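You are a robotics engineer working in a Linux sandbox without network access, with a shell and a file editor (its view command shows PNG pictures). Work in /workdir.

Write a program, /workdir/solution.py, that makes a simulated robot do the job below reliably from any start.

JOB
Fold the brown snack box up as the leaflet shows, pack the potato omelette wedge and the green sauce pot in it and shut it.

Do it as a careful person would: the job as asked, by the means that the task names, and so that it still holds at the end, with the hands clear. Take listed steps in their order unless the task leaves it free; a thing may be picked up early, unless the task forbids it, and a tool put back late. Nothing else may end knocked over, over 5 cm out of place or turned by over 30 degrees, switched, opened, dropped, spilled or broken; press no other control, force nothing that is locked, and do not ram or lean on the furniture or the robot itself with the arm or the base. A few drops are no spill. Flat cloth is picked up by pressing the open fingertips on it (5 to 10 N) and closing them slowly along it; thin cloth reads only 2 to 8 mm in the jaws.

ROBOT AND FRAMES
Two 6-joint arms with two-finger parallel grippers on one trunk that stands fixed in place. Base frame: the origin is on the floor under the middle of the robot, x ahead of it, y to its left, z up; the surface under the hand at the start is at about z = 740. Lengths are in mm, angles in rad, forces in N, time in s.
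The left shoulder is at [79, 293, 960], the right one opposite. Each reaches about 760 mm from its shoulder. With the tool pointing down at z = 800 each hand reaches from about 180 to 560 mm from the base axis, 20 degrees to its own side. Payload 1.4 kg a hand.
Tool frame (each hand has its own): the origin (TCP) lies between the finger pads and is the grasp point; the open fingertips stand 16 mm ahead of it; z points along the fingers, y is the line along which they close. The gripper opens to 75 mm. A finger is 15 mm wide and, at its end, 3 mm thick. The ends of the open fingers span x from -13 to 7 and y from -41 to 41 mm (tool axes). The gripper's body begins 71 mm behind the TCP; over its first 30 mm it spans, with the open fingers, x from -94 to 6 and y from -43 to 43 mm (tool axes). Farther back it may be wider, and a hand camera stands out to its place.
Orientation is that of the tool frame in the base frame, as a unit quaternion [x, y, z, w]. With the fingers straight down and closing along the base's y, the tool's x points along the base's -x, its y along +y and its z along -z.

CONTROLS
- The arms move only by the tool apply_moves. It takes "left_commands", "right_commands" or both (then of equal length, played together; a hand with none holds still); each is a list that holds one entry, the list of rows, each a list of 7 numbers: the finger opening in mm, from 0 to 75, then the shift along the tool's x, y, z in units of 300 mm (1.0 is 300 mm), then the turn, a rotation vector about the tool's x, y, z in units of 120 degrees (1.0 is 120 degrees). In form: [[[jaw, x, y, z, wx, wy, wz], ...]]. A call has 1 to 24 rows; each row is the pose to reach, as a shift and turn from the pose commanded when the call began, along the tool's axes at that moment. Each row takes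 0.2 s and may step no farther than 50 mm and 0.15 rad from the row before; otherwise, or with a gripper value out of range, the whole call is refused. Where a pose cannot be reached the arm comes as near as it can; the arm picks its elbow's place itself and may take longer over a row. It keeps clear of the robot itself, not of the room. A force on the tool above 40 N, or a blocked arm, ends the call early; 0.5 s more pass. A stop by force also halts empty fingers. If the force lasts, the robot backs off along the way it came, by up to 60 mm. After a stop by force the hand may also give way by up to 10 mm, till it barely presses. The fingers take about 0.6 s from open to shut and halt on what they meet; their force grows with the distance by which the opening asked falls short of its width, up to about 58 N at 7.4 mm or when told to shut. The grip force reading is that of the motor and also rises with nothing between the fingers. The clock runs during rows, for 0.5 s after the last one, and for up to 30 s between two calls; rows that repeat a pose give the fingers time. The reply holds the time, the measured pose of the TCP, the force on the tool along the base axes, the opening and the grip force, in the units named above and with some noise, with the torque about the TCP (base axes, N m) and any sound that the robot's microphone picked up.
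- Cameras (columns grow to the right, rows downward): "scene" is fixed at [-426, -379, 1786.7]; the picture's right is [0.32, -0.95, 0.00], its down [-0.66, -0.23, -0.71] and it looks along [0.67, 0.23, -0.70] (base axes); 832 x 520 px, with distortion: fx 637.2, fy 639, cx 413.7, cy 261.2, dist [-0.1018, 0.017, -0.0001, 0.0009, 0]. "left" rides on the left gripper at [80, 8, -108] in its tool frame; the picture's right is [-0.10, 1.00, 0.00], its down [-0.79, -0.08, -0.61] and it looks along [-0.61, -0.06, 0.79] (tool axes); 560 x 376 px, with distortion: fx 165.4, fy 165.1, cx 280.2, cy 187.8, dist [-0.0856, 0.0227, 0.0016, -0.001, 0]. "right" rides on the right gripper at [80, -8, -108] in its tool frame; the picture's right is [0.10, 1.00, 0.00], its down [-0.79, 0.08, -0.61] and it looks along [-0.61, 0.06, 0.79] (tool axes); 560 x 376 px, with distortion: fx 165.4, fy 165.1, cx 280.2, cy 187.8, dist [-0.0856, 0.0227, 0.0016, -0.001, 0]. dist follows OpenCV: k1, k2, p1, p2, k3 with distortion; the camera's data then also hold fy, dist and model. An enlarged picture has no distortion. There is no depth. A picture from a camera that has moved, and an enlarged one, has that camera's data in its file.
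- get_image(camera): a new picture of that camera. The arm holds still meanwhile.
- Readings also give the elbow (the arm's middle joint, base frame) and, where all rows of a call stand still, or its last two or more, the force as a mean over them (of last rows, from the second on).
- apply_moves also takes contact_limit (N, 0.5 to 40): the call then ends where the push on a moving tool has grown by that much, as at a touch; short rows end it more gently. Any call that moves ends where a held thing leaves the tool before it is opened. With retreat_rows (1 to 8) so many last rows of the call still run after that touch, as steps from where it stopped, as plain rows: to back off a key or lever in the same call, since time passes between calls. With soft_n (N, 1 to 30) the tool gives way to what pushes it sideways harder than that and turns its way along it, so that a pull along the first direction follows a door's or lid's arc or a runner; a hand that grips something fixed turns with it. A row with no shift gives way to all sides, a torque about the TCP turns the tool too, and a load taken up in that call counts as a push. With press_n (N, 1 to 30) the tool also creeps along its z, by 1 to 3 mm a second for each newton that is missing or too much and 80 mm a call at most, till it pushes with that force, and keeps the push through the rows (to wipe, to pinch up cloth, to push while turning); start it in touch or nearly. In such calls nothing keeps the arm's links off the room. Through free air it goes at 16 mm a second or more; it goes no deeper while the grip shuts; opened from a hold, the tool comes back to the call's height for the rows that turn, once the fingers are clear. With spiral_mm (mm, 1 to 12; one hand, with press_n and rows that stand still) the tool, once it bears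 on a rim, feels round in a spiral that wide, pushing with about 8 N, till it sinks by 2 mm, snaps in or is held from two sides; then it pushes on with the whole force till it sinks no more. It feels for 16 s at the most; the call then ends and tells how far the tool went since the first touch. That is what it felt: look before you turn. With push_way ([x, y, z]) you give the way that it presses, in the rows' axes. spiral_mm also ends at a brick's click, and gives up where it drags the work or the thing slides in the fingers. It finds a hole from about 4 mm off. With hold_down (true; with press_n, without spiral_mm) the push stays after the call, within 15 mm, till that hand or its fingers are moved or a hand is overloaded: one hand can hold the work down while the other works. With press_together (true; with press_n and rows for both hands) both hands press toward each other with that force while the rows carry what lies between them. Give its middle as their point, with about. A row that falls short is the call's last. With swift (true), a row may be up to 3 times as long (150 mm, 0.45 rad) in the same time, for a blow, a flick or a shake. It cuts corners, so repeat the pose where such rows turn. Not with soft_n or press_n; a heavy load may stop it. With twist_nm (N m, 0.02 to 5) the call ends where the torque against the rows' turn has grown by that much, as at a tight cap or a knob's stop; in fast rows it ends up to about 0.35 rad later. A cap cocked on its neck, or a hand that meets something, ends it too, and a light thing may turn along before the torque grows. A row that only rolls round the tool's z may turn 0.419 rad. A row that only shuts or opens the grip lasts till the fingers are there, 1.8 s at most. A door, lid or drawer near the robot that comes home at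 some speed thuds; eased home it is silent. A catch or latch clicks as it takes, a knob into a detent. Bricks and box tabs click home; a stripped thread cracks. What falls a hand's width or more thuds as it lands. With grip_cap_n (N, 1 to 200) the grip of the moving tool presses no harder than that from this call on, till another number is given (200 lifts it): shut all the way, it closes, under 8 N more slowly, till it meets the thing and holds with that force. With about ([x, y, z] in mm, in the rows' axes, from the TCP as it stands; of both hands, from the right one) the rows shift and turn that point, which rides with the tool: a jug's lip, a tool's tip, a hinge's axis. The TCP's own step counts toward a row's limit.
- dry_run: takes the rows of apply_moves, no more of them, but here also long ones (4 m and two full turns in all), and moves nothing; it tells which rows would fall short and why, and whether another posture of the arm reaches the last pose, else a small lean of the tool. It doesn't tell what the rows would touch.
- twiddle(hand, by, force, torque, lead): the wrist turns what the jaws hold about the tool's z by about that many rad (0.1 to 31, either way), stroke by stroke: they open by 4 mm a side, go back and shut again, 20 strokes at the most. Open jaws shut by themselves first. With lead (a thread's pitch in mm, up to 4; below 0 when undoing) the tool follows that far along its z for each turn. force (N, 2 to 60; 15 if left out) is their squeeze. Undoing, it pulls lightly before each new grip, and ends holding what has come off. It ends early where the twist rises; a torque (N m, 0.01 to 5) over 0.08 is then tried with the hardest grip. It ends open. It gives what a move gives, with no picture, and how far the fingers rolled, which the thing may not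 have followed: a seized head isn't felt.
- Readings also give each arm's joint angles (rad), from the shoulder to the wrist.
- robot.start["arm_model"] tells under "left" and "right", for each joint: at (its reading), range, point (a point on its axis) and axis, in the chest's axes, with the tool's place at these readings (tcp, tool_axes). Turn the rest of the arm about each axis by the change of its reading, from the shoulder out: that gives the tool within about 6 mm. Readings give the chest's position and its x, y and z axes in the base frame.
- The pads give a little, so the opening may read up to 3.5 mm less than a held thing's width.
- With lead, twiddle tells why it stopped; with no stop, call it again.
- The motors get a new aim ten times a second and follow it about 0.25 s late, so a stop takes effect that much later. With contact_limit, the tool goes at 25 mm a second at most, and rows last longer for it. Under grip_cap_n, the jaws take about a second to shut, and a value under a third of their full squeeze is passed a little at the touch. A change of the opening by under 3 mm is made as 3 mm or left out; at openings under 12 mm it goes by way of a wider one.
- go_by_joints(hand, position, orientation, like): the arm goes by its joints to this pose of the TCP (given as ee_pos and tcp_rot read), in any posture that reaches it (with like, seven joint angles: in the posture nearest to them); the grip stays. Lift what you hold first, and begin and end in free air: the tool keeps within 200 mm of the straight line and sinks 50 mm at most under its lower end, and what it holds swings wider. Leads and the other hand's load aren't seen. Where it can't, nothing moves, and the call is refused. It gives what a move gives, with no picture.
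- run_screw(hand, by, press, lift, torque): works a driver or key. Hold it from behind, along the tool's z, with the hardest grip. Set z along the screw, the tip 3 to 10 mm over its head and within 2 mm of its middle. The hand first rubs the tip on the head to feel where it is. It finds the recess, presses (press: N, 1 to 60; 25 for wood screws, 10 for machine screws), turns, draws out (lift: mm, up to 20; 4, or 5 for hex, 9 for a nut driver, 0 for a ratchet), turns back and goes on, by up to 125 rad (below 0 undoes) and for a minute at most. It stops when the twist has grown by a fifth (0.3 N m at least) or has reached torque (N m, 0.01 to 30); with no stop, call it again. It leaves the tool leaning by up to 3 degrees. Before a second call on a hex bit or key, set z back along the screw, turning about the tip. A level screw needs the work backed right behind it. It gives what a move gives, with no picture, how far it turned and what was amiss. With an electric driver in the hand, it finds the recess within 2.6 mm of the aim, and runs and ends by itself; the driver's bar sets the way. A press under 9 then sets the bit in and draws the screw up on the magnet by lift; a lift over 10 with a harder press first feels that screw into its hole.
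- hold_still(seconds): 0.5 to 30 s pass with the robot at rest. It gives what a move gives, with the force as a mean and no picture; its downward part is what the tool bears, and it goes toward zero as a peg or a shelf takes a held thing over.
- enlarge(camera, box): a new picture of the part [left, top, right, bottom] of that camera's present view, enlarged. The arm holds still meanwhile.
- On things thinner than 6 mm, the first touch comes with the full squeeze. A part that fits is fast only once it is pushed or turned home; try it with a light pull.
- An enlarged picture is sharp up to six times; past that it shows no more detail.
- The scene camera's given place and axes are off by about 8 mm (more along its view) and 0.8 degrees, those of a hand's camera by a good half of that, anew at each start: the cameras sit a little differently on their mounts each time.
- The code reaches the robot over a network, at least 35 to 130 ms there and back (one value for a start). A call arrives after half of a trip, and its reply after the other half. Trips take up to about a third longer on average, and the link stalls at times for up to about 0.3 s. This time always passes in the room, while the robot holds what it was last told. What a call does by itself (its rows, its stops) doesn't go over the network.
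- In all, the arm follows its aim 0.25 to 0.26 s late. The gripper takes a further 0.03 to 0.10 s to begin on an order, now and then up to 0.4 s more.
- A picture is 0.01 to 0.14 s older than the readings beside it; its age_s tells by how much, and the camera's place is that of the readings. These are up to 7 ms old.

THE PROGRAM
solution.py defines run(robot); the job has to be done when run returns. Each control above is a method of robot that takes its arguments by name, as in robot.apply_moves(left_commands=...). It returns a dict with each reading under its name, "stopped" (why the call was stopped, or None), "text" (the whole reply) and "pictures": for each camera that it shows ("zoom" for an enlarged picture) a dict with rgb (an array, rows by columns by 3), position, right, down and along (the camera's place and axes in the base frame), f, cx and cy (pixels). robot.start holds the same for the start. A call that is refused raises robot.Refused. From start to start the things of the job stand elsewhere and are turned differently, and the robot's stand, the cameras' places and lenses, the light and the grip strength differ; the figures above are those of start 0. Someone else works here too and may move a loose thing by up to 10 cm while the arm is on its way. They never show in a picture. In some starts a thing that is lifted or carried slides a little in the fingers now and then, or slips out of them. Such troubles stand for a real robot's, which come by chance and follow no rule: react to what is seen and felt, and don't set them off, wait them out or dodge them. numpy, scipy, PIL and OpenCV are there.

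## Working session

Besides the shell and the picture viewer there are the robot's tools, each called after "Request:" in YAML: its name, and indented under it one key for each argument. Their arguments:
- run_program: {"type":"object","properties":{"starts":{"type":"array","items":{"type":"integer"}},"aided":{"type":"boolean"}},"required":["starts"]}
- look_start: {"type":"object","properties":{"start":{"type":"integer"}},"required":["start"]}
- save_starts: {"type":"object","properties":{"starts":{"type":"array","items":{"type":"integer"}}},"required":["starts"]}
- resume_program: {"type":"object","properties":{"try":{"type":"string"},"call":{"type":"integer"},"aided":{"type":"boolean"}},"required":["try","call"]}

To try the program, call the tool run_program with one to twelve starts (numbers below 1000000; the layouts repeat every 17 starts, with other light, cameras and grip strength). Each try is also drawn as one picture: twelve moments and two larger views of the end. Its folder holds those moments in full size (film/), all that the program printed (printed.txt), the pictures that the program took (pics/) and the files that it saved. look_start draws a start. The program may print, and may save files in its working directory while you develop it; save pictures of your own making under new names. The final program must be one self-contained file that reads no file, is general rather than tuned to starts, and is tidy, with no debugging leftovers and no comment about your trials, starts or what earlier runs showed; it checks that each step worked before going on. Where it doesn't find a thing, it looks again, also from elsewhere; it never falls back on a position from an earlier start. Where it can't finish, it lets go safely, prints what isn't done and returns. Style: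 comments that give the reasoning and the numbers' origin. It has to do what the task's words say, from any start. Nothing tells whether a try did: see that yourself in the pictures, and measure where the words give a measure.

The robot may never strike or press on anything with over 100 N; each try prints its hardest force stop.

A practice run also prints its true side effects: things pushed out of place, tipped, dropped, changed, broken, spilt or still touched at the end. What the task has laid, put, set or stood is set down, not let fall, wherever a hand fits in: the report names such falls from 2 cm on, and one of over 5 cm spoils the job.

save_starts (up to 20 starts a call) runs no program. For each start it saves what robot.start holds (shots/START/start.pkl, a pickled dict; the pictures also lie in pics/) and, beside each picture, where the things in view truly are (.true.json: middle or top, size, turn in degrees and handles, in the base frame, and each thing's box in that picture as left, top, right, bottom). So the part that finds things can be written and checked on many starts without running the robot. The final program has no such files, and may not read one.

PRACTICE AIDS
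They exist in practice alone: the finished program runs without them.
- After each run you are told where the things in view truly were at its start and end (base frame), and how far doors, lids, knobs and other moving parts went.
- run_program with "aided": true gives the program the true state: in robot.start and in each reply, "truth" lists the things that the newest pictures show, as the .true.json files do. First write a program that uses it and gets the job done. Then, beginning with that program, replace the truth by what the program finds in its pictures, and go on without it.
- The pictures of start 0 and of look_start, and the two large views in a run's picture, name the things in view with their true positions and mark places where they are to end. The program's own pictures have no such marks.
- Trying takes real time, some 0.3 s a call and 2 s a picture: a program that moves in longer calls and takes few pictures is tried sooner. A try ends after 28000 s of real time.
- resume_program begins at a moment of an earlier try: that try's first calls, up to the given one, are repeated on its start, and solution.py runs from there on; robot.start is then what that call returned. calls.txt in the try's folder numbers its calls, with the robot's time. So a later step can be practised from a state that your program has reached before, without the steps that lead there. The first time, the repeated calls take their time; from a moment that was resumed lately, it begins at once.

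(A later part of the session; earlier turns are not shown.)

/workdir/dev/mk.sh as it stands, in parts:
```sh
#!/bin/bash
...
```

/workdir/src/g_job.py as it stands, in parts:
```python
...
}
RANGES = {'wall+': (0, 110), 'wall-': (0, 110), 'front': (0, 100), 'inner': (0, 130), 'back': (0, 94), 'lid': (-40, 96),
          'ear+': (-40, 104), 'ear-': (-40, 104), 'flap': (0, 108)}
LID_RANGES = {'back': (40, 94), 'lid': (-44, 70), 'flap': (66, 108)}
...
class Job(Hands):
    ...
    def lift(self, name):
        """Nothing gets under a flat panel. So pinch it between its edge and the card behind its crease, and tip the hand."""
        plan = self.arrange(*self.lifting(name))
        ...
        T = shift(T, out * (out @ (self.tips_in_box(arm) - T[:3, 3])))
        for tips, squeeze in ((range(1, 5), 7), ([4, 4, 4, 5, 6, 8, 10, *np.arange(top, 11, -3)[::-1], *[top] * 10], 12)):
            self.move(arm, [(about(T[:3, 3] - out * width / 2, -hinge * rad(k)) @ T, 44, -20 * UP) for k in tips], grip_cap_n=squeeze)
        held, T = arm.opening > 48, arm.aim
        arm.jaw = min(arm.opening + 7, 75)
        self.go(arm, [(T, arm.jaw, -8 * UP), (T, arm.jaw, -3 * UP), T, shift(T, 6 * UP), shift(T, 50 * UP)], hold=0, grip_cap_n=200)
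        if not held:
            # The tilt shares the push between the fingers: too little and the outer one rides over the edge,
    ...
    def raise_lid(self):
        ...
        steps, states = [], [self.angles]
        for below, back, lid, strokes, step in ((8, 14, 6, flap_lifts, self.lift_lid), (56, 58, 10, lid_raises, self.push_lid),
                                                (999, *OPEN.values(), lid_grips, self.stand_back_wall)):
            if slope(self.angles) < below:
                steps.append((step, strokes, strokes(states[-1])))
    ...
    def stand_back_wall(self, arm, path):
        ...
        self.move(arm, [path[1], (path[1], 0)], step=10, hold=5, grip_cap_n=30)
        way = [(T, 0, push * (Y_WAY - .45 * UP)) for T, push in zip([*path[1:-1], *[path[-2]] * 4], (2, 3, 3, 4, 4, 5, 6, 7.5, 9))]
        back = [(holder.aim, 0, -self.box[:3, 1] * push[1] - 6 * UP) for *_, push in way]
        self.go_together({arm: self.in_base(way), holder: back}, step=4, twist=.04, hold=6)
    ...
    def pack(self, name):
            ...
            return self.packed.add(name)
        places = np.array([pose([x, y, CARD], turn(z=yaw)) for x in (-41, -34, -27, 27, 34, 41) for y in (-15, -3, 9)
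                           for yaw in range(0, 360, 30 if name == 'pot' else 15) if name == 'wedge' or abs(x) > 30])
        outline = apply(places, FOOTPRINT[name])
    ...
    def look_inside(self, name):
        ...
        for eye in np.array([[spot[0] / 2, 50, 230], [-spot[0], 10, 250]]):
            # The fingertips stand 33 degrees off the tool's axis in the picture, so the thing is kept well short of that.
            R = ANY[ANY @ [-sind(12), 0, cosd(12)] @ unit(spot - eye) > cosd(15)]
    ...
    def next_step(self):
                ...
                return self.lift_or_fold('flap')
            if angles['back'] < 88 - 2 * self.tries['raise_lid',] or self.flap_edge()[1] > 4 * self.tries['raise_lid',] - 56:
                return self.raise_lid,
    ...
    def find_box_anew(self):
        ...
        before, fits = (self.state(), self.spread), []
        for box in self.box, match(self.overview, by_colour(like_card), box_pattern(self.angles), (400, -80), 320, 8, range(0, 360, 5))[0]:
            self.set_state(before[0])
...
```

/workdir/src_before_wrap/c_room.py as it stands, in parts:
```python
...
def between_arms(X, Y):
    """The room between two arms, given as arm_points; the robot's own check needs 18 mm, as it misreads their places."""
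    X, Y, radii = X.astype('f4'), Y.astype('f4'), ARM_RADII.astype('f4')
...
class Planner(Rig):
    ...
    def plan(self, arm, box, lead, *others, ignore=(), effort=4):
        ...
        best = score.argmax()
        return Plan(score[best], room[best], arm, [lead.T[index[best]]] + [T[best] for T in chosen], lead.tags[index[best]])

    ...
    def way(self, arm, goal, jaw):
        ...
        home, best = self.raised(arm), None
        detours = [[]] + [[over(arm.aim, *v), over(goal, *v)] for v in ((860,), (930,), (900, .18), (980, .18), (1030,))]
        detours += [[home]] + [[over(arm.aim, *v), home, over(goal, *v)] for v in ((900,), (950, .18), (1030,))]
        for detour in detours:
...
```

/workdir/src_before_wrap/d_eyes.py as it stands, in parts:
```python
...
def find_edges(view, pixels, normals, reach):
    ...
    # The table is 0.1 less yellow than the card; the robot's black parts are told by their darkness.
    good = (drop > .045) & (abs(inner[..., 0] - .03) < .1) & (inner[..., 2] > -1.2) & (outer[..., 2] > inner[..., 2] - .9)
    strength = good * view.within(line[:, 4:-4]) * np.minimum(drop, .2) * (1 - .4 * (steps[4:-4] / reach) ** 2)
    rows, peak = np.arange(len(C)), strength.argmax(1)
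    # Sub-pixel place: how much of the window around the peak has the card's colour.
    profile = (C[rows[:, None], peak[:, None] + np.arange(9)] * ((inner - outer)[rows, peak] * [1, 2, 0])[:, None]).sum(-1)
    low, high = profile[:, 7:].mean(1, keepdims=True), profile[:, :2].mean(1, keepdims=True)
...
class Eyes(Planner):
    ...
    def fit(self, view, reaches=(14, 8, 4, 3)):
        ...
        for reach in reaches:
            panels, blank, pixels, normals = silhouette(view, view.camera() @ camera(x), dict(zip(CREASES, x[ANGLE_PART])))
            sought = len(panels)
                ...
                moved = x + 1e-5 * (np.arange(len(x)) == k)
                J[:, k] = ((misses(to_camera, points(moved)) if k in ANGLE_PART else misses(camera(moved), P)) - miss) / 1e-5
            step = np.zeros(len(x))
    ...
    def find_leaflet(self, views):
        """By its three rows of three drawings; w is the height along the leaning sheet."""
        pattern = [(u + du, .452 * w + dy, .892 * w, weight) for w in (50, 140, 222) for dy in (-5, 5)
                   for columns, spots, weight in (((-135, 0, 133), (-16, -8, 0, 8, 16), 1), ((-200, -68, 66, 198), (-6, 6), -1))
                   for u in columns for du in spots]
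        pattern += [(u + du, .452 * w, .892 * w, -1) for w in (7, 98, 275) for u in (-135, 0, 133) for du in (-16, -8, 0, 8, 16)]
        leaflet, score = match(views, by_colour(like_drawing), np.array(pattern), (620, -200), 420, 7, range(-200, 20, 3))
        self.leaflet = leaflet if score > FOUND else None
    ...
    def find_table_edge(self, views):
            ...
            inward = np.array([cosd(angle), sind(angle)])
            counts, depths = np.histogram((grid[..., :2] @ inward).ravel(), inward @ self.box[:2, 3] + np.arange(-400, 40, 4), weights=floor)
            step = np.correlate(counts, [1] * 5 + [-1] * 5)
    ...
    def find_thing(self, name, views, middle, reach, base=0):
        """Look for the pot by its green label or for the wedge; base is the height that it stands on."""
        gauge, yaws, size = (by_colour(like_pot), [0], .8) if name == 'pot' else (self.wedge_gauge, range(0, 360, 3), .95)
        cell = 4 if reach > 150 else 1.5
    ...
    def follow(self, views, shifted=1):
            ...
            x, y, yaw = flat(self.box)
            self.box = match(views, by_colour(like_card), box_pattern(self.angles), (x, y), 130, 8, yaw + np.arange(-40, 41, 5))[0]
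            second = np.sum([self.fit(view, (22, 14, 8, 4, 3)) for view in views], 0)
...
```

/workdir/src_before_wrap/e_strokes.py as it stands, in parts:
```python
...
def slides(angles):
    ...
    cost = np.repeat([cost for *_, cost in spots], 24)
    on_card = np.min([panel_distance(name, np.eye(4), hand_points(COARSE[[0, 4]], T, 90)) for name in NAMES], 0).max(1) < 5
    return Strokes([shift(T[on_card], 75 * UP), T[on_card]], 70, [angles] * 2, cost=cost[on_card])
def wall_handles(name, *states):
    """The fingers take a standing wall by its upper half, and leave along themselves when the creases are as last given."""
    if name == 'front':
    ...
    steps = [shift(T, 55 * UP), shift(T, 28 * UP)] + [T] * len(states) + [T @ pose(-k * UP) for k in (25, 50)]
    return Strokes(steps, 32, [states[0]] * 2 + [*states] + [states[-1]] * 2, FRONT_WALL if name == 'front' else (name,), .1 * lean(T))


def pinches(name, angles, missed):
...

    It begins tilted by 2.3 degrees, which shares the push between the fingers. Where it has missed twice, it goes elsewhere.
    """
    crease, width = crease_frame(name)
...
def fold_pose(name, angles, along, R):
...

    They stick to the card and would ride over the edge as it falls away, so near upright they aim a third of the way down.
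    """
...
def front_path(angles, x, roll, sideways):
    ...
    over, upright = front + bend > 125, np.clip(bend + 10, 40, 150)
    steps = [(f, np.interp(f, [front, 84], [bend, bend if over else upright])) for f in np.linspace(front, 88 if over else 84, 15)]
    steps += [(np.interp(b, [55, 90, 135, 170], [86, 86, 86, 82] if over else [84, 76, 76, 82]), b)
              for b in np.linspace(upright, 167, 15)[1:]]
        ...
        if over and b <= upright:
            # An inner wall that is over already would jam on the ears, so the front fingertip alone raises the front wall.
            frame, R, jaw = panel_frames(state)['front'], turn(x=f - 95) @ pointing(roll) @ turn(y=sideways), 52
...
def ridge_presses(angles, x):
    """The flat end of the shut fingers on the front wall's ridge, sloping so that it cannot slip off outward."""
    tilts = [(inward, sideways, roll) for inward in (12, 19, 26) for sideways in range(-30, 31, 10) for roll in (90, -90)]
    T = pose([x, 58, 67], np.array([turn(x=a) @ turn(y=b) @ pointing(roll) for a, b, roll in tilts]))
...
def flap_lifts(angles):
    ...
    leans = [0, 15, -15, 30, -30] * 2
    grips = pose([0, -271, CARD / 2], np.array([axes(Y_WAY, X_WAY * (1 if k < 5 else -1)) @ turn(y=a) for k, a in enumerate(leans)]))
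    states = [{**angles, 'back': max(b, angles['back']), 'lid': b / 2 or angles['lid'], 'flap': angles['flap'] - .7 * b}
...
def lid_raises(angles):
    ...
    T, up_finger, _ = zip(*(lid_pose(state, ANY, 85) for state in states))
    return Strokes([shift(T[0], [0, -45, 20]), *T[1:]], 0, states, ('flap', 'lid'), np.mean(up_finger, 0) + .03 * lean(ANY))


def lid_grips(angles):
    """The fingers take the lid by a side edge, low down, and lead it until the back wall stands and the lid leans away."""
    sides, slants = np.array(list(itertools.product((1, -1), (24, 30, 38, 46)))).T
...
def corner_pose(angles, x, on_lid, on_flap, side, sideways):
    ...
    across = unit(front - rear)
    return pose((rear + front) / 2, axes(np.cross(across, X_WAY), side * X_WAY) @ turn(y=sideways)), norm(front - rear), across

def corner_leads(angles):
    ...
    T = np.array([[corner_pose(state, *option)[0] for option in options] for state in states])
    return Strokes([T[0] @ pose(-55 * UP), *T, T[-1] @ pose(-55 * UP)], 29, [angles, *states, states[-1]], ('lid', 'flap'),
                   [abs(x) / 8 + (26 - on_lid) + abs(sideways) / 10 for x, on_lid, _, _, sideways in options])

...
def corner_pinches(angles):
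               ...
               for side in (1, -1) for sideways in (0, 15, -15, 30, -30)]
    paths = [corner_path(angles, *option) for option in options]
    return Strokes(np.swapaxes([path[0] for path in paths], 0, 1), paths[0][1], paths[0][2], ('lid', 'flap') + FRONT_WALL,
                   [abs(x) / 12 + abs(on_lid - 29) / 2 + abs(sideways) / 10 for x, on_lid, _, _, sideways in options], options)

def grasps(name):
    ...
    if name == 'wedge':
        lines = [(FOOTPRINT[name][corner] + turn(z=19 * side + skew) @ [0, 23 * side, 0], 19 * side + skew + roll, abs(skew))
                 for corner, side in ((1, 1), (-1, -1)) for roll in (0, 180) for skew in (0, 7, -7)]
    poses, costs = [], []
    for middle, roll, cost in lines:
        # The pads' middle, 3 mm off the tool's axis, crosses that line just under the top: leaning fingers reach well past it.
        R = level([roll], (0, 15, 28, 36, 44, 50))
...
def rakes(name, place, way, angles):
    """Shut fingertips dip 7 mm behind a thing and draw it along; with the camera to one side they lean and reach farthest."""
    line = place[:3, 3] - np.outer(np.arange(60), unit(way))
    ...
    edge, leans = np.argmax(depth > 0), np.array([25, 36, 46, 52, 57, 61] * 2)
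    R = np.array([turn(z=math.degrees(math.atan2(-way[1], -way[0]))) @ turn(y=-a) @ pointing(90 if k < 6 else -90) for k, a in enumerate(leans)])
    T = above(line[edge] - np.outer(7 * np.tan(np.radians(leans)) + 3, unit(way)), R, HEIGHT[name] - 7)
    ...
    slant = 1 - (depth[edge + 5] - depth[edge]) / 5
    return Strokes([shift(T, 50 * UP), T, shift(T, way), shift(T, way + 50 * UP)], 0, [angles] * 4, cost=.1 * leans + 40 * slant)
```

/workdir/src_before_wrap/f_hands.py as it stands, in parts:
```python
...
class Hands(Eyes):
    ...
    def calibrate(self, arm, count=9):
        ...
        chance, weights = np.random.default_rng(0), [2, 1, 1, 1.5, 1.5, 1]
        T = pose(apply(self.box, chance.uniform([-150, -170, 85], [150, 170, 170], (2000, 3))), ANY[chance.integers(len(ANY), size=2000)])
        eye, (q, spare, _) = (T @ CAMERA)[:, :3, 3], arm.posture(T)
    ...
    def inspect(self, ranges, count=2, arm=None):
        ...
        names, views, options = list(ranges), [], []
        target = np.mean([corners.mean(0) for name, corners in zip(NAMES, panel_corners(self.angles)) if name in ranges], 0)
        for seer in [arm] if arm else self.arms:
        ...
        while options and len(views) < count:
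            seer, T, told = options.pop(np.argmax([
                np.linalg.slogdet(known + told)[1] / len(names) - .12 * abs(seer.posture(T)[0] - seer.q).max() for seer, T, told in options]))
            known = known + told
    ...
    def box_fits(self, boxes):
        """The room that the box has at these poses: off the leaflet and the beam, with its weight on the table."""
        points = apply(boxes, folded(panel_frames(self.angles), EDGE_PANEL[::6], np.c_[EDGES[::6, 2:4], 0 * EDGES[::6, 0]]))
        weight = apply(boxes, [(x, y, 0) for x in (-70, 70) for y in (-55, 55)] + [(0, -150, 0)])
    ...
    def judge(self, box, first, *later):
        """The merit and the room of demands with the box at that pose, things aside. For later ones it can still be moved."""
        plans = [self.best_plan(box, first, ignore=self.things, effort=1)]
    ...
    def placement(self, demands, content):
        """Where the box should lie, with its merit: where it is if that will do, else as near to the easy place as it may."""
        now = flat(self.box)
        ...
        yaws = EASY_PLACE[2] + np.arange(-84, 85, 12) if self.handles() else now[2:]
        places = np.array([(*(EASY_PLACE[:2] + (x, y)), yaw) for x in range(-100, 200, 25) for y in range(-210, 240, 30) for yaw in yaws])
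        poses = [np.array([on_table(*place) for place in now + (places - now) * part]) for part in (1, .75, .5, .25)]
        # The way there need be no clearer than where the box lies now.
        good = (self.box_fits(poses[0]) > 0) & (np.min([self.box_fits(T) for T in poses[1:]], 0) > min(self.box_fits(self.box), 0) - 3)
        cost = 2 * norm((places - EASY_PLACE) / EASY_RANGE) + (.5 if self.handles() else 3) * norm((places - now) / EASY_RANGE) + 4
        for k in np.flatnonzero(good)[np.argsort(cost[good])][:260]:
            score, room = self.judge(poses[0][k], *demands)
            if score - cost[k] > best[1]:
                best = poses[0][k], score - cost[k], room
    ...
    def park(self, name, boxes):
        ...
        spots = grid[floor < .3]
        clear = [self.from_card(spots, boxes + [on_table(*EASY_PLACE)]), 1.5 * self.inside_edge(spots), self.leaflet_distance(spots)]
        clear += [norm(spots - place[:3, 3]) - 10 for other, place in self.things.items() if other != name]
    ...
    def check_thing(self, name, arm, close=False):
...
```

```bash
cd /workdir/src; python - <<'E'
from ed import *
ed('c_room.py',
'''    """The room between two arms, given as arm_points; the robot's own check needs 18 mm, as it misreads their places."""''',
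'''    """The room between two arms, given as arm_points, less the 18 mm by which the robot's own check may be off."""''',
'''        return Plan(score[best], room[best], arm, [lead.T[index[best]]] + [T[best] for T in chosen], lead.tags[index[best]])''',
'''        paths = [lead.T[index[best]]] + [T[best] for T in chosen]
        return Plan(score[best], room[best], arm, paths, lead.tags[index[best]])''',
'''        detours = [[]] + [[over(arm.aim, *v), over(goal, *v)] for v in ((860,), (930,), (900, .18), (980, .18), (1030,))]''',
'''        detours = [[]] + [[over(arm.aim, *v), over(goal, *v)]
                          for v in ((860,), (930,), (900, .18), (980, .18), (1030,))]''')
ed('d_eyes.py',
'''    good = (drop > .045) & (abs(inner[..., 0] - .03) < .1) & (inner[..., 2] > -1.2) & (outer[..., 2] > inner[..., 2] - .9)''',
'''    good = (drop > .045) & (abs(inner[..., 0] - .03) < .1)
    good &= (inner[..., 2] > -1.2) & (outer[..., 2] > inner[..., 2] - .9)''',
'''    profile = (C[rows[:, None], peak[:, None] + np.arange(9)] * ((inner - outer)[rows, peak] * [1, 2, 0])[:, None]).sum(-1)''',
'''    contrast = (inner - outer)[rows, peak] * [1, 2, 0]
    profile = (C[rows[:, None], peak[:, None] + np.arange(9)] * contrast[:, None]).sum(-1)''',
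'''            panels, blank, pixels, normals = silhouette(view, view.camera() @ camera(x), dict(zip(CREASES, x[ANGLE_PART])))''',
'''            angles = dict(zip(CREASES, x[ANGLE_PART]))
            panels, blank, pixels, normals = silhouette(view, view.camera() @ camera(x), angles)''',
'''                J[:, k] = ((misses(to_camera, points(moved)) if k in ANGLE_PART else misses(camera(moved), P)) - miss) / 1e-5''',
'''                changed = misses(to_camera, points(moved)) if k in ANGLE_PART else misses(camera(moved), P)
                J[:, k] = (changed - miss) / 1e-5''',
'''        pattern = [(u + du, .452 * w + dy, .892 * w, weight) for w in (50, 140, 222) for dy in (-5, 5)
                   for columns, spots, weight in (((-135, 0, 133), (-16, -8, 0, 8, 16), 1), ((-200, -68, 66, 198), (-6, 6), -1))
                   for u in columns for du in spots]
        pattern += [(u + du, .452 * w, .892 * w, -1) for w in (7, 98, 275) for u in (-135, 0, 133) for du in (-16, -8, 0, 8, 16)]
        leaflet, score = match(views, by_colour(like_drawing), np.array(pattern), (620, -200), 420, 7, range(-200, 20, 3))''',
'''        drawings = np.add.outer((-135, 0, 133), (-16, -8, 0, 8, 16)).ravel()
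        gaps = np.add.outer((-200, -68, 66, 198), (-6, 6)).ravel()
        pattern = [(u, .452 * w + dy, .892 * w, weight) for w in (50, 140, 222) for dy in (-5, 5)
                   for columns, weight in ((drawings, 1), (gaps, -1)) for u in columns]
        pattern = np.array(pattern + [(u, .452 * w, .892 * w, -1) for w in (7, 98, 275) for u in drawings])
        leaflet, score = match(views, by_colour(like_drawing), pattern, (620, -200), 420, 7, range(-200, 20, 3))''',
'''            counts, depths = np.histogram((grid[..., :2] @ inward).ravel(), inward @ self.box[:2, 3] + np.arange(-400, 40, 4), weights=floor)''',
'''            depths = inward @ self.box[:2, 3] + np.arange(-400, 40, 4)
            counts, _ = np.histogram((grid[..., :2] @ inward).ravel(), depths, weights=floor)''',
'''        gauge, yaws, size = (by_colour(like_pot), [0], .8) if name == 'pot' else (self.wedge_gauge, range(0, 360, 3), .95)''',
'''        gauge, yaws, size = {'pot': (by_colour(like_pot), [0], .8),
                             'wedge': (self.wedge_gauge, range(0, 360, 3), .95)}[name]''',
'''            self.box = match(views, by_colour(like_card), box_pattern(self.angles), (x, y), 130, 8, yaw + np.arange(-40, 41, 5))[0]''',
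'''            yaws = yaw + np.arange(-40, 41, 5)
            self.box, _ = match(views, by_colour(like_card), box_pattern(self.angles), (x, y), 130, 8, yaws)''')
ed('e_strokes.py',
'''    on_card = np.min([panel_distance(name, np.eye(4), hand_points(COARSE[[0, 4]], T, 90)) for name in NAMES], 0).max(1) < 5''',
'''    tips = hand_points(COARSE[[0, 4]], T, 90)
    on_card = np.min([panel_distance(name, np.eye(4), tips) for name in NAMES], 0).max(1) < 5''',
'''    """The fingers take a standing wall by its upper half, and leave along themselves when the creases are as last given."""''',
'''    """The fingers take a standing wall by its upper half; they leave lengthwise, with the creases as last given."""''',
'''    return Strokes(steps, 32, [states[0]] * 2 + [*states] + [states[-1]] * 2, FRONT_WALL if name == 'front' else (name,), .1 * lean(T))''',
'''    return Strokes(steps, 32, [states[0]] * 2 + [*states] + [states[-1]] * 2,
                   FRONT_WALL if name == 'front' else (name,), .1 * lean(T))''',
'''    It begins tilted by 2.3 degrees, which shares the push between the fingers. Where it has missed twice, it goes elsewhere.''',
'''    It begins tilted by 2.3 degrees, which shares the push between the fingers.
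    Where it has missed twice, it goes elsewhere.''',
'''    They stick to the card and would ride over the edge as it falls away, so near upright they aim a third of the way down.''',
'''    They stick to the card and would ride over the edge as it falls away, so near upright they aim a third down.''',
'''    steps = [(f, np.interp(f, [front, 84], [bend, bend if over else upright])) for f in np.linspace(front, 88 if over else 84, 15)]''',
'''    steps = [(f, np.interp(f, [front, 84], [bend, bend if over else upright]))
             for f in np.linspace(front, 88 if over else 84, 15)]''',
'''            # An inner wall that is over already would jam on the ears, so the front fingertip alone raises the front wall.''',
'''            # An inner wall that is over already would jam on the ears, so the front fingertip alone does the raising.''',
'''    tilts = [(inward, sideways, roll) for inward in (12, 19, 26) for sideways in range(-30, 31, 10) for roll in (90, -90)]''',
'''    tilts = list(itertools.product((12, 19, 26), range(-30, 31, 10), (90, -90)))  # inward, sideways, roll''',
'''    grips = pose([0, -271, CARD / 2], np.array([axes(Y_WAY, X_WAY * (1 if k < 5 else -1)) @ turn(y=a) for k, a in enumerate(leans)]))''',
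'''    R = np.array([axes(Y_WAY, X_WAY * (1 if k < 5 else -1)) @ turn(y=a) for k, a in enumerate(leans)])
    grips = pose([0, -271, CARD / 2], R)''',
'''    return Strokes([shift(T[0], [0, -45, 20]), *T[1:]], 0, states, ('flap', 'lid'), np.mean(up_finger, 0) + .03 * lean(ANY))''',
'''    return Strokes([shift(T[0], [0, -45, 20]), *T[1:]], 0, states, ('flap', 'lid'),
                   np.mean(up_finger, 0) + .03 * lean(ANY))''',
'''    """The fingers take the lid by a side edge, low down, and lead it until the back wall stands and the lid leans away."""''',
'''    """The fingers take the lid by a side edge, low down, and lead it until the back wall stands and it leans away."""''',
'''    return pose((rear + front) / 2, axes(np.cross(across, X_WAY), side * X_WAY) @ turn(y=sideways)), norm(front - rear), across''',
'''    R = axes(np.cross(across, X_WAY), side * X_WAY) @ turn(y=sideways)
    return pose((rear + front) / 2, R), norm(front - rear), across''',
'''    return Strokes([T[0] @ pose(-55 * UP), *T, T[-1] @ pose(-55 * UP)], 29, [angles, *states, states[-1]], ('lid', 'flap'),
                   [abs(x) / 8 + (26 - on_lid) + abs(sideways) / 10 for x, on_lid, _, _, sideways in options])''',
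'''    costs = [abs(x) / 8 + (26 - on_lid) + abs(sideways) / 10 for x, on_lid, _, _, sideways in options]
    return Strokes([T[0] @ pose(-55 * UP), *T, T[-1] @ pose(-55 * UP)], 29, [angles, *states, states[-1]],
                   ('lid', 'flap'), costs)''',
'''    paths = [corner_path(angles, *option) for option in options]
    return Strokes(np.swapaxes([path[0] for path in paths], 0, 1), paths[0][1], paths[0][2], ('lid', 'flap') + FRONT_WALL,
                   [abs(x) / 12 + abs(on_lid - 29) / 2 + abs(sideways) / 10 for x, on_lid, _, _, sideways in options], options)''',
'''    paths, jaws, states = zip(*(corner_path(angles, *option) for option in options))
    costs = [abs(x) / 12 + abs(on_lid - 29) / 2 + abs(sideways) / 10 for x, on_lid, _, _, sideways in options]
    return Strokes(np.swapaxes(paths, 0, 1), jaws[0], states[0], ('lid', 'flap') + FRONT_WALL, costs, options)''',
'''        lines = [(FOOTPRINT[name][corner] + turn(z=19 * side + skew) @ [0, 23 * side, 0], 19 * side + skew + roll, abs(skew))
                 for corner, side in ((1, 1), (-1, -1)) for roll in (0, 180) for skew in (0, 7, -7)]''',
'''        lines = [(FOOTPRINT[name][side] + turn(z=19 * side + skew) @ [0, 23 * side, 0], 19 * side + skew + roll,
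                  abs(skew)) for side in (1, -1) for roll in (0, 180) for skew in (0, 7, -7)]''',
'''        # The pads' middle, 3 mm off the tool's axis, crosses that line just under the top: leaning fingers reach well past it.''',
'''        # The pads' middle, 3 mm off the tool's axis, crosses that line just under the top, so that
        # leaning fingers reach well past it.''',
'''    """Shut fingertips dip 7 mm behind a thing and draw it along; with the camera to one side they lean and reach farthest."""''',
'''    """Shut fingertips dip 7 mm behind a thing and draw it along; with the camera to one side they reach farthest."""''',
'''    R = np.array([turn(z=math.degrees(math.atan2(-way[1], -way[0]))) @ turn(y=-a) @ pointing(90 if k < 6 else -90) for k, a in enumerate(leans)])''',
'''    outward = turn(z=math.degrees(math.atan2(-way[1], -way[0])))
    R = np.array([outward @ turn(y=-a) @ pointing(90 if k < 6 else -90) for k, a in enumerate(leans)])''',
'''    return Strokes([shift(T, 50 * UP), T, shift(T, way), shift(T, way + 50 * UP)], 0, [angles] * 4, cost=.1 * leans + 40 * slant)''',
'''    return Strokes([shift(T, 50 * UP), T, shift(T, way), shift(T, way + 50 * UP)], 0, [angles] * 4,
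                   cost=.1 * leans + 40 * slant)''')
ed('f_hands.py',
'''        T = pose(apply(self.box, chance.uniform([-150, -170, 85], [150, 170, 170], (2000, 3))), ANY[chance.integers(len(ANY), size=2000)])''',
'''        places = apply(self.box, chance.uniform([-150, -170, 85], [150, 170, 170], (2000, 3)))
        T = pose(places, ANY[chance.integers(len(ANY), size=len(places))])''',
'''        target = np.mean([corners.mean(0) for name, corners in zip(NAMES, panel_corners(self.angles)) if name in ranges], 0)''',
'''        panels = dict(zip(NAMES, panel_corners(self.angles)))
        target = np.mean([panels[name].mean(0) for name in ranges], 0)''',
'''            seer, T, told = options.pop(np.argmax([
                np.linalg.slogdet(known + told)[1] / len(names) - .12 * abs(seer.posture(T)[0] - seer.q).max() for seer, T, told in options]))''',
'''            worth = [np.linalg.slogdet(known + told)[1] / len(names) - .12 * abs(seer.posture(T)[0] - seer.q).max()
                     for seer, T, told in options]
            seer, T, told = options.pop(np.argmax(worth))''',
'''        points = apply(boxes, folded(panel_frames(self.angles), EDGE_PANEL[::6], np.c_[EDGES[::6, 2:4], 0 * EDGES[::6, 0]]))''',
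'''        blank = np.c_[EDGES[::6, 2:4], 0 * EDGES[::6, 0]]
        points = apply(boxes, folded(panel_frames(self.angles), EDGE_PANEL[::6], blank))''',
'''        """The merit and the room of demands with the box at that pose, things aside. For later ones it can still be moved."""''',
'''        """The merit and room of demands with the box at that pose, things aside. For later ones it can still move."""''',
'''        """Where the box should lie, with its merit: where it is if that will do, else as near to the easy place as it may."""''',
'''        """Where the box should lie, and the merit: where it is if that will do, else near the easy place."""''',
'''        places = np.array([(*(EASY_PLACE[:2] + (x, y)), yaw) for x in range(-100, 200, 25) for y in range(-210, 240, 30) for yaw in yaws])
        poses = [np.array([on_table(*place) for place in now + (places - now) * part]) for part in (1, .75, .5, .25)]
        # The way there need be no clearer than where the box lies now.
        good = (self.box_fits(poses[0]) > 0) & (np.min([self.box_fits(T) for T in poses[1:]], 0) > min(self.box_fits(self.box), 0) - 3)
        cost = 2 * norm((places - EASY_PLACE) / EASY_RANGE) + (.5 if self.handles() else 3) * norm((places - now) / EASY_RANGE) + 4''',
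'''        places = np.array([(*(EASY_PLACE[:2] + (x, y)), yaw)
                           for x in range(-100, 200, 25) for y in range(-210, 240, 30) for yaw in yaws])
        poses = [np.array([on_table(*place) for place in now + (places - now) * part]) for part in (1, .75, .5, .25)]
        # The way there need be no clearer than where the box lies now.
        there, *on_the_way = map(self.box_fits, poses)
        good = (there > 0) & (np.min(on_the_way, 0) > min(self.box_fits(self.box), 0) - 3)
        cost = 2 * norm((places - EASY_PLACE) / EASY_RANGE) + 4
        cost += (.5 if self.handles() else 3) * norm((places - now) / EASY_RANGE)''',
'''        clear = [self.from_card(spots, boxes + [on_table(*EASY_PLACE)]), 1.5 * self.inside_edge(spots), self.leaflet_distance(spots)]''',
'''        clear = [self.from_card(spots, boxes + [on_table(*EASY_PLACE)]), 1.5 * self.inside_edge(spots),
                 self.leaflet_distance(spots)]''',
'''        """It may have been moved while the arm was on its way. From close by, a finger or glare may hide part of it."""''',
'''        """It may have been moved while the arm was on its way. Close by, a finger or glare may hide part of it."""''',
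'''        takes, options = descents(inv(self.box) @ self.things[name] @ G, min(width + 28, 75), cost=effort, tags=G), []
''','''        takes = descents(inv(self.box) @ self.things[name] @ G, min(width + 28, 75), cost=effort, tags=G)
        options = []
''',
'''                                cost=(cost - score[room > -3, None]).ravel(), tags=list(np.ndindex(len(grips), len(places))))''',
'''                                cost=(cost - score[room > -3, None]).ravel(),
                                tags=list(np.ndindex(len(grips), len(places))))''')
ed('g_job.py',
'''RANGES = {'wall+': (0, 110), 'wall-': (0, 110), 'front': (0, 100), 'inner': (0, 130), 'back': (0, 94), 'lid': (-40, 96),
          'ear+': (-40, 104), 'ear-': (-40, 104), 'flap': (0, 108)}''',
'''RANGES = {'wall+': (0, 110), 'wall-': (0, 110), 'front': (0, 100), 'inner': (0, 130), 'back': (0, 94),
          'lid': (-40, 96), 'ear+': (-40, 104), 'ear-': (-40, 104), 'flap': (0, 108)}''',
'''        """Nothing gets under a flat panel. So pinch it between its edge and the card behind its crease, and tip the hand."""''',
'''        """Nothing gets under a flat panel. So pinch it between its edge and the card behind its crease, and tip it."""''',
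'''        for tips, squeeze in ((range(1, 5), 7), ([4, 4, 4, 5, 6, 8, 10, *np.arange(top, 11, -3)[::-1], *[top] * 10], 12)):
            self.move(arm, [(about(T[:3, 3] - out * width / 2, -hinge * rad(k)) @ T, 44, -20 * UP) for k in tips], grip_cap_n=squeeze)''',
'''        pivot, rest = T[:3, 3] - out * width / 2, [4, 4, 4, 5, 6, 8, 10, *np.arange(top, 11, -3)[::-1], *[top] * 10]
        for tips, squeeze in ((range(1, 5), 7), (rest, 12)):
            self.move(arm, [(about(pivot, -hinge * rad(k)) @ T, 44, -20 * UP) for k in tips], grip_cap_n=squeeze)''',
'''        self.go(arm, [(T, arm.jaw, -8 * UP), (T, arm.jaw, -3 * UP), T, shift(T, 6 * UP), shift(T, 50 * UP)], hold=0, grip_cap_n=200)''',
'''        self.go(arm, [(T, arm.jaw, -8 * UP), (T, arm.jaw, -3 * UP), T, shift(T, 6 * UP), shift(T, 50 * UP)],
                hold=0, grip_cap_n=200)''',
'''        for below, back, lid, strokes, step in ((8, 14, 6, flap_lifts, self.lift_lid), (56, 58, 10, lid_raises, self.push_lid),
''','''        for below, back, lid, strokes, step in ((8, 14, 6, flap_lifts, self.lift_lid),
                                                (56, 58, 10, lid_raises, self.push_lid),
''',
'''        way = [(T, 0, push * (Y_WAY - .45 * UP)) for T, push in zip([*path[1:-1], *[path[-2]] * 4], (2, 3, 3, 4, 4, 5, 6, 7.5, 9))]''',
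'''        way = [(T, 0, push * (Y_WAY - .45 * UP))
               for T, push in zip([*path[1:-1], *[path[-2]] * 4], (2, 3, 3, 4, 4, 5, 6, 7.5, 9))]''',
'''        places = np.array([pose([x, y, CARD], turn(z=yaw)) for x in (-41, -34, -27, 27, 34, 41) for y in (-15, -3, 9)
                           for yaw in range(0, 360, 30 if name == 'pot' else 15) if name == 'wedge' or abs(x) > 30])''',
'''        places = np.array([pose([x, y, CARD], turn(z=yaw)) for x in (-41, -34, -27, 27, 34, 41) for y in (-15, -3, 9)
                           for yaw in range(0, 360, 30 if name == 'pot' else 15) if name == 'wedge' or abs(x) > 30])''',
'''            # The fingertips stand 33 degrees off the tool's axis in the picture, so the thing is kept well short of that.''',
'''            # In the picture the fingertips stand 33 degrees off the tool's axis; the thing must be well short of that.''',
'''            if angles['back'] < 88 - 2 * self.tries['raise_lid',] or self.flap_edge()[1] > 4 * self.tries['raise_lid',] - 56:''',
'''            tries = self.tries['raise_lid',]
            if angles['back'] < 88 - 2 * tries or self.flap_edge()[1] > 4 * tries - 56:''',
'''        for box in self.box, match(self.overview, by_colour(like_card), box_pattern(self.angles), (400, -80), 320, 8, range(0, 360, 5))[0]:''',
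'''        found, _ = match(self.overview, by_colour(like_card), box_pattern(self.angles), (400, -80), 320, 8,
                         range(0, 360, 5))
        for box in self.box, found:''')
E
awk 'length>120 {print FILENAME":"FNR": "$0}' a_geo.py b_arm.py c_room.py d_eyes.py e_strokes.py f_hands.py g_job.py
export OMP_NUM_THREADS=1; (timeout 560 python dry.py 0 2 > d1.txt 2>&1 &) ; timeout 560 python dry.py 13 7 > d2.txt 2>&1; sleep 20; cat d1.txt d2.txt | cut -c1-400
```

```text
f_hands.py:342:         self.go(arm, [shift(path[1], 15 * UP), path[1], (path[1], 0, push), (path[2], 0, push), path[2], path[3]], step=8)
g_job.py:334:         """The lid sinks between the side walls. With the flap outside it would stay 10 degrees or more short of level."""
0 OK [400. -16. -41.] calls 270 pics 74 sim 757 cpu 25 
    (1s) pot:L15 Pp[580,232] liftl+:R15 foldl+:R18 lifter:L14 t D[394,-63,-32] liftl-:R15 foldl-:L16 earr+:L17 earr-:L17 t D[319,-63,-32] front:L8 t D[394,-63,-20] liftap:R15 foldap:R20 t D[369,-33,-20] raise_lid:L8 pot:L28 wedge:R50 Pw[472,136] wedge:L15 lower_lid:L26 tuck_flap:L42 press_lid:R24
13 OK [331. -86. -44.] calls 253 pics 69 sim 704 cpu 23 
    (1s) liftl+:R15 foldl+:R15 lifter:R4 wedge:L28 Pw[544,208] t D[394,-63,-32] liftl-:R15 foldl-:L16 earr+:L17 earr-:L17 t D[319,-63,-32] front:L8 t D[394,-33,-20] liftap:R15 foldap:R19 raise_lid:L8 pot:L50 wedge:L44 lower_lid:L26 tuck_flap:L28 press_lid:R22
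7 OK [ 391. -200.  -18.] calls 256 pics 69 sim 742 cpu 37 
    (1s) liftl+:R15 foldl+:R19 lifter:R14 pot:L0 Pp[364,256] t D[419,-63,-32] liftl-:R15 foldl-:L24 earr+:L17 earr-:L17 t D[419,-123,4] front:L5(15s) liftap:R15 foldap:R10 t D[394,-63,-20] raise_lid:L8 pot:L0 wedge:L44 lower_lid:L32 tuck_flap:L48 press_lid:R24
```

```bash
cd /workdir/src; python - <<'E'
from ed import *
ed('f_hands.py','''        self.go(arm, [shift(path[1], 15 * UP), path[1], (path[1], 0, push), (path[2], 0, push), path[2], path[3]], step=8)''',
'''        self.go(arm, [shift(path[1], 15 * UP), path[1], (path[1], 0, push), (path[2], 0, push), *path[2:]], step=8)''')
ed('g_job.py','''        """The lid sinks between the side walls. With the flap outside it would stay 10 degrees or more short of level."""''',
'''        """The lid sinks between the side walls. With the flap outside it would stay 10 degrees short of level."""''')
E
cat d1.txt | cut -c1-300 | tail -2; ./mk.sh; wc ../solution.py; awk 'length>120' ../solution.py | wc -l; cp ../solution.py ../final_079.py; grep -n -i -E 'trial|run [0-9]|start [0-9]|debug|TODO|earlier' ../solution.py
```

```text
0 OK [400. -16. -41.] calls 270 pics 74 sim 757 cpu 25 
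    (1s) pot:L15 Pp[580,232] liftl+:R15 foldl+:R18 lifter:L14 t D[394,-63,-32] liftl-:R15 foldl-:L16 earr+:L17 earr-:L17 t D[319,-63,-32] front:L8 t D[394,-63,-20] liftap:R15 foldap:R20 t D[369,-33,-20] raise_lid:L8 pot:L28 wedge:R50 Pw[472,136] wedge:L15 lower_lid:L26 tuck_flap:L42 press_lid:R24
  2367  16572 124873 ../solution.py
0
1096:        def support(trial):
1099:                _, _, pixels, normals = silhouette(view, self.box, {**self.angles, **trial})
1103:            return total - .02 * sum(abs(angle - self.angles[name]) for name, angle in trial.items())
```

```bash
cd /workdir/src; sed -i 's/def support(trial)/def support(guess)/; s/\*\*trial}/**guess}/; s/in trial.items()/in guess.items()/' d_eyes.py; ./mk.sh; cp ../solution.py ../final_079.py; sleep 30; cat d1.txt | cut -c1-300 | tail -2; ps aux | grep dry | head -3
```

```text
2 OK [ 467. -155.    8.] calls 329 pics 90 sim 911 cpu 64 
    (1s) pot:L0 Pp[448,244] D[544,-153,8] liftl-:R17 foldl-:L22 wedge:L15 Pw[592,280] t D[444,-3,-8] lifter:L14 t D[469,-183,-44] liftl+:R3 t D[469,-62,-32] foldl+:R22 t D[443,-63,-8] earr+:L17 t D[494,-63,-8] earr-:L17 t D[444,-213,-8] front:L13(13s) t D[444,-92,-8] liftap:R15 foldap:R20 t D[469,-1
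agent     4759  0.0  0.0   4320  2656 ?        S    17:45   0:00 grep dry
```

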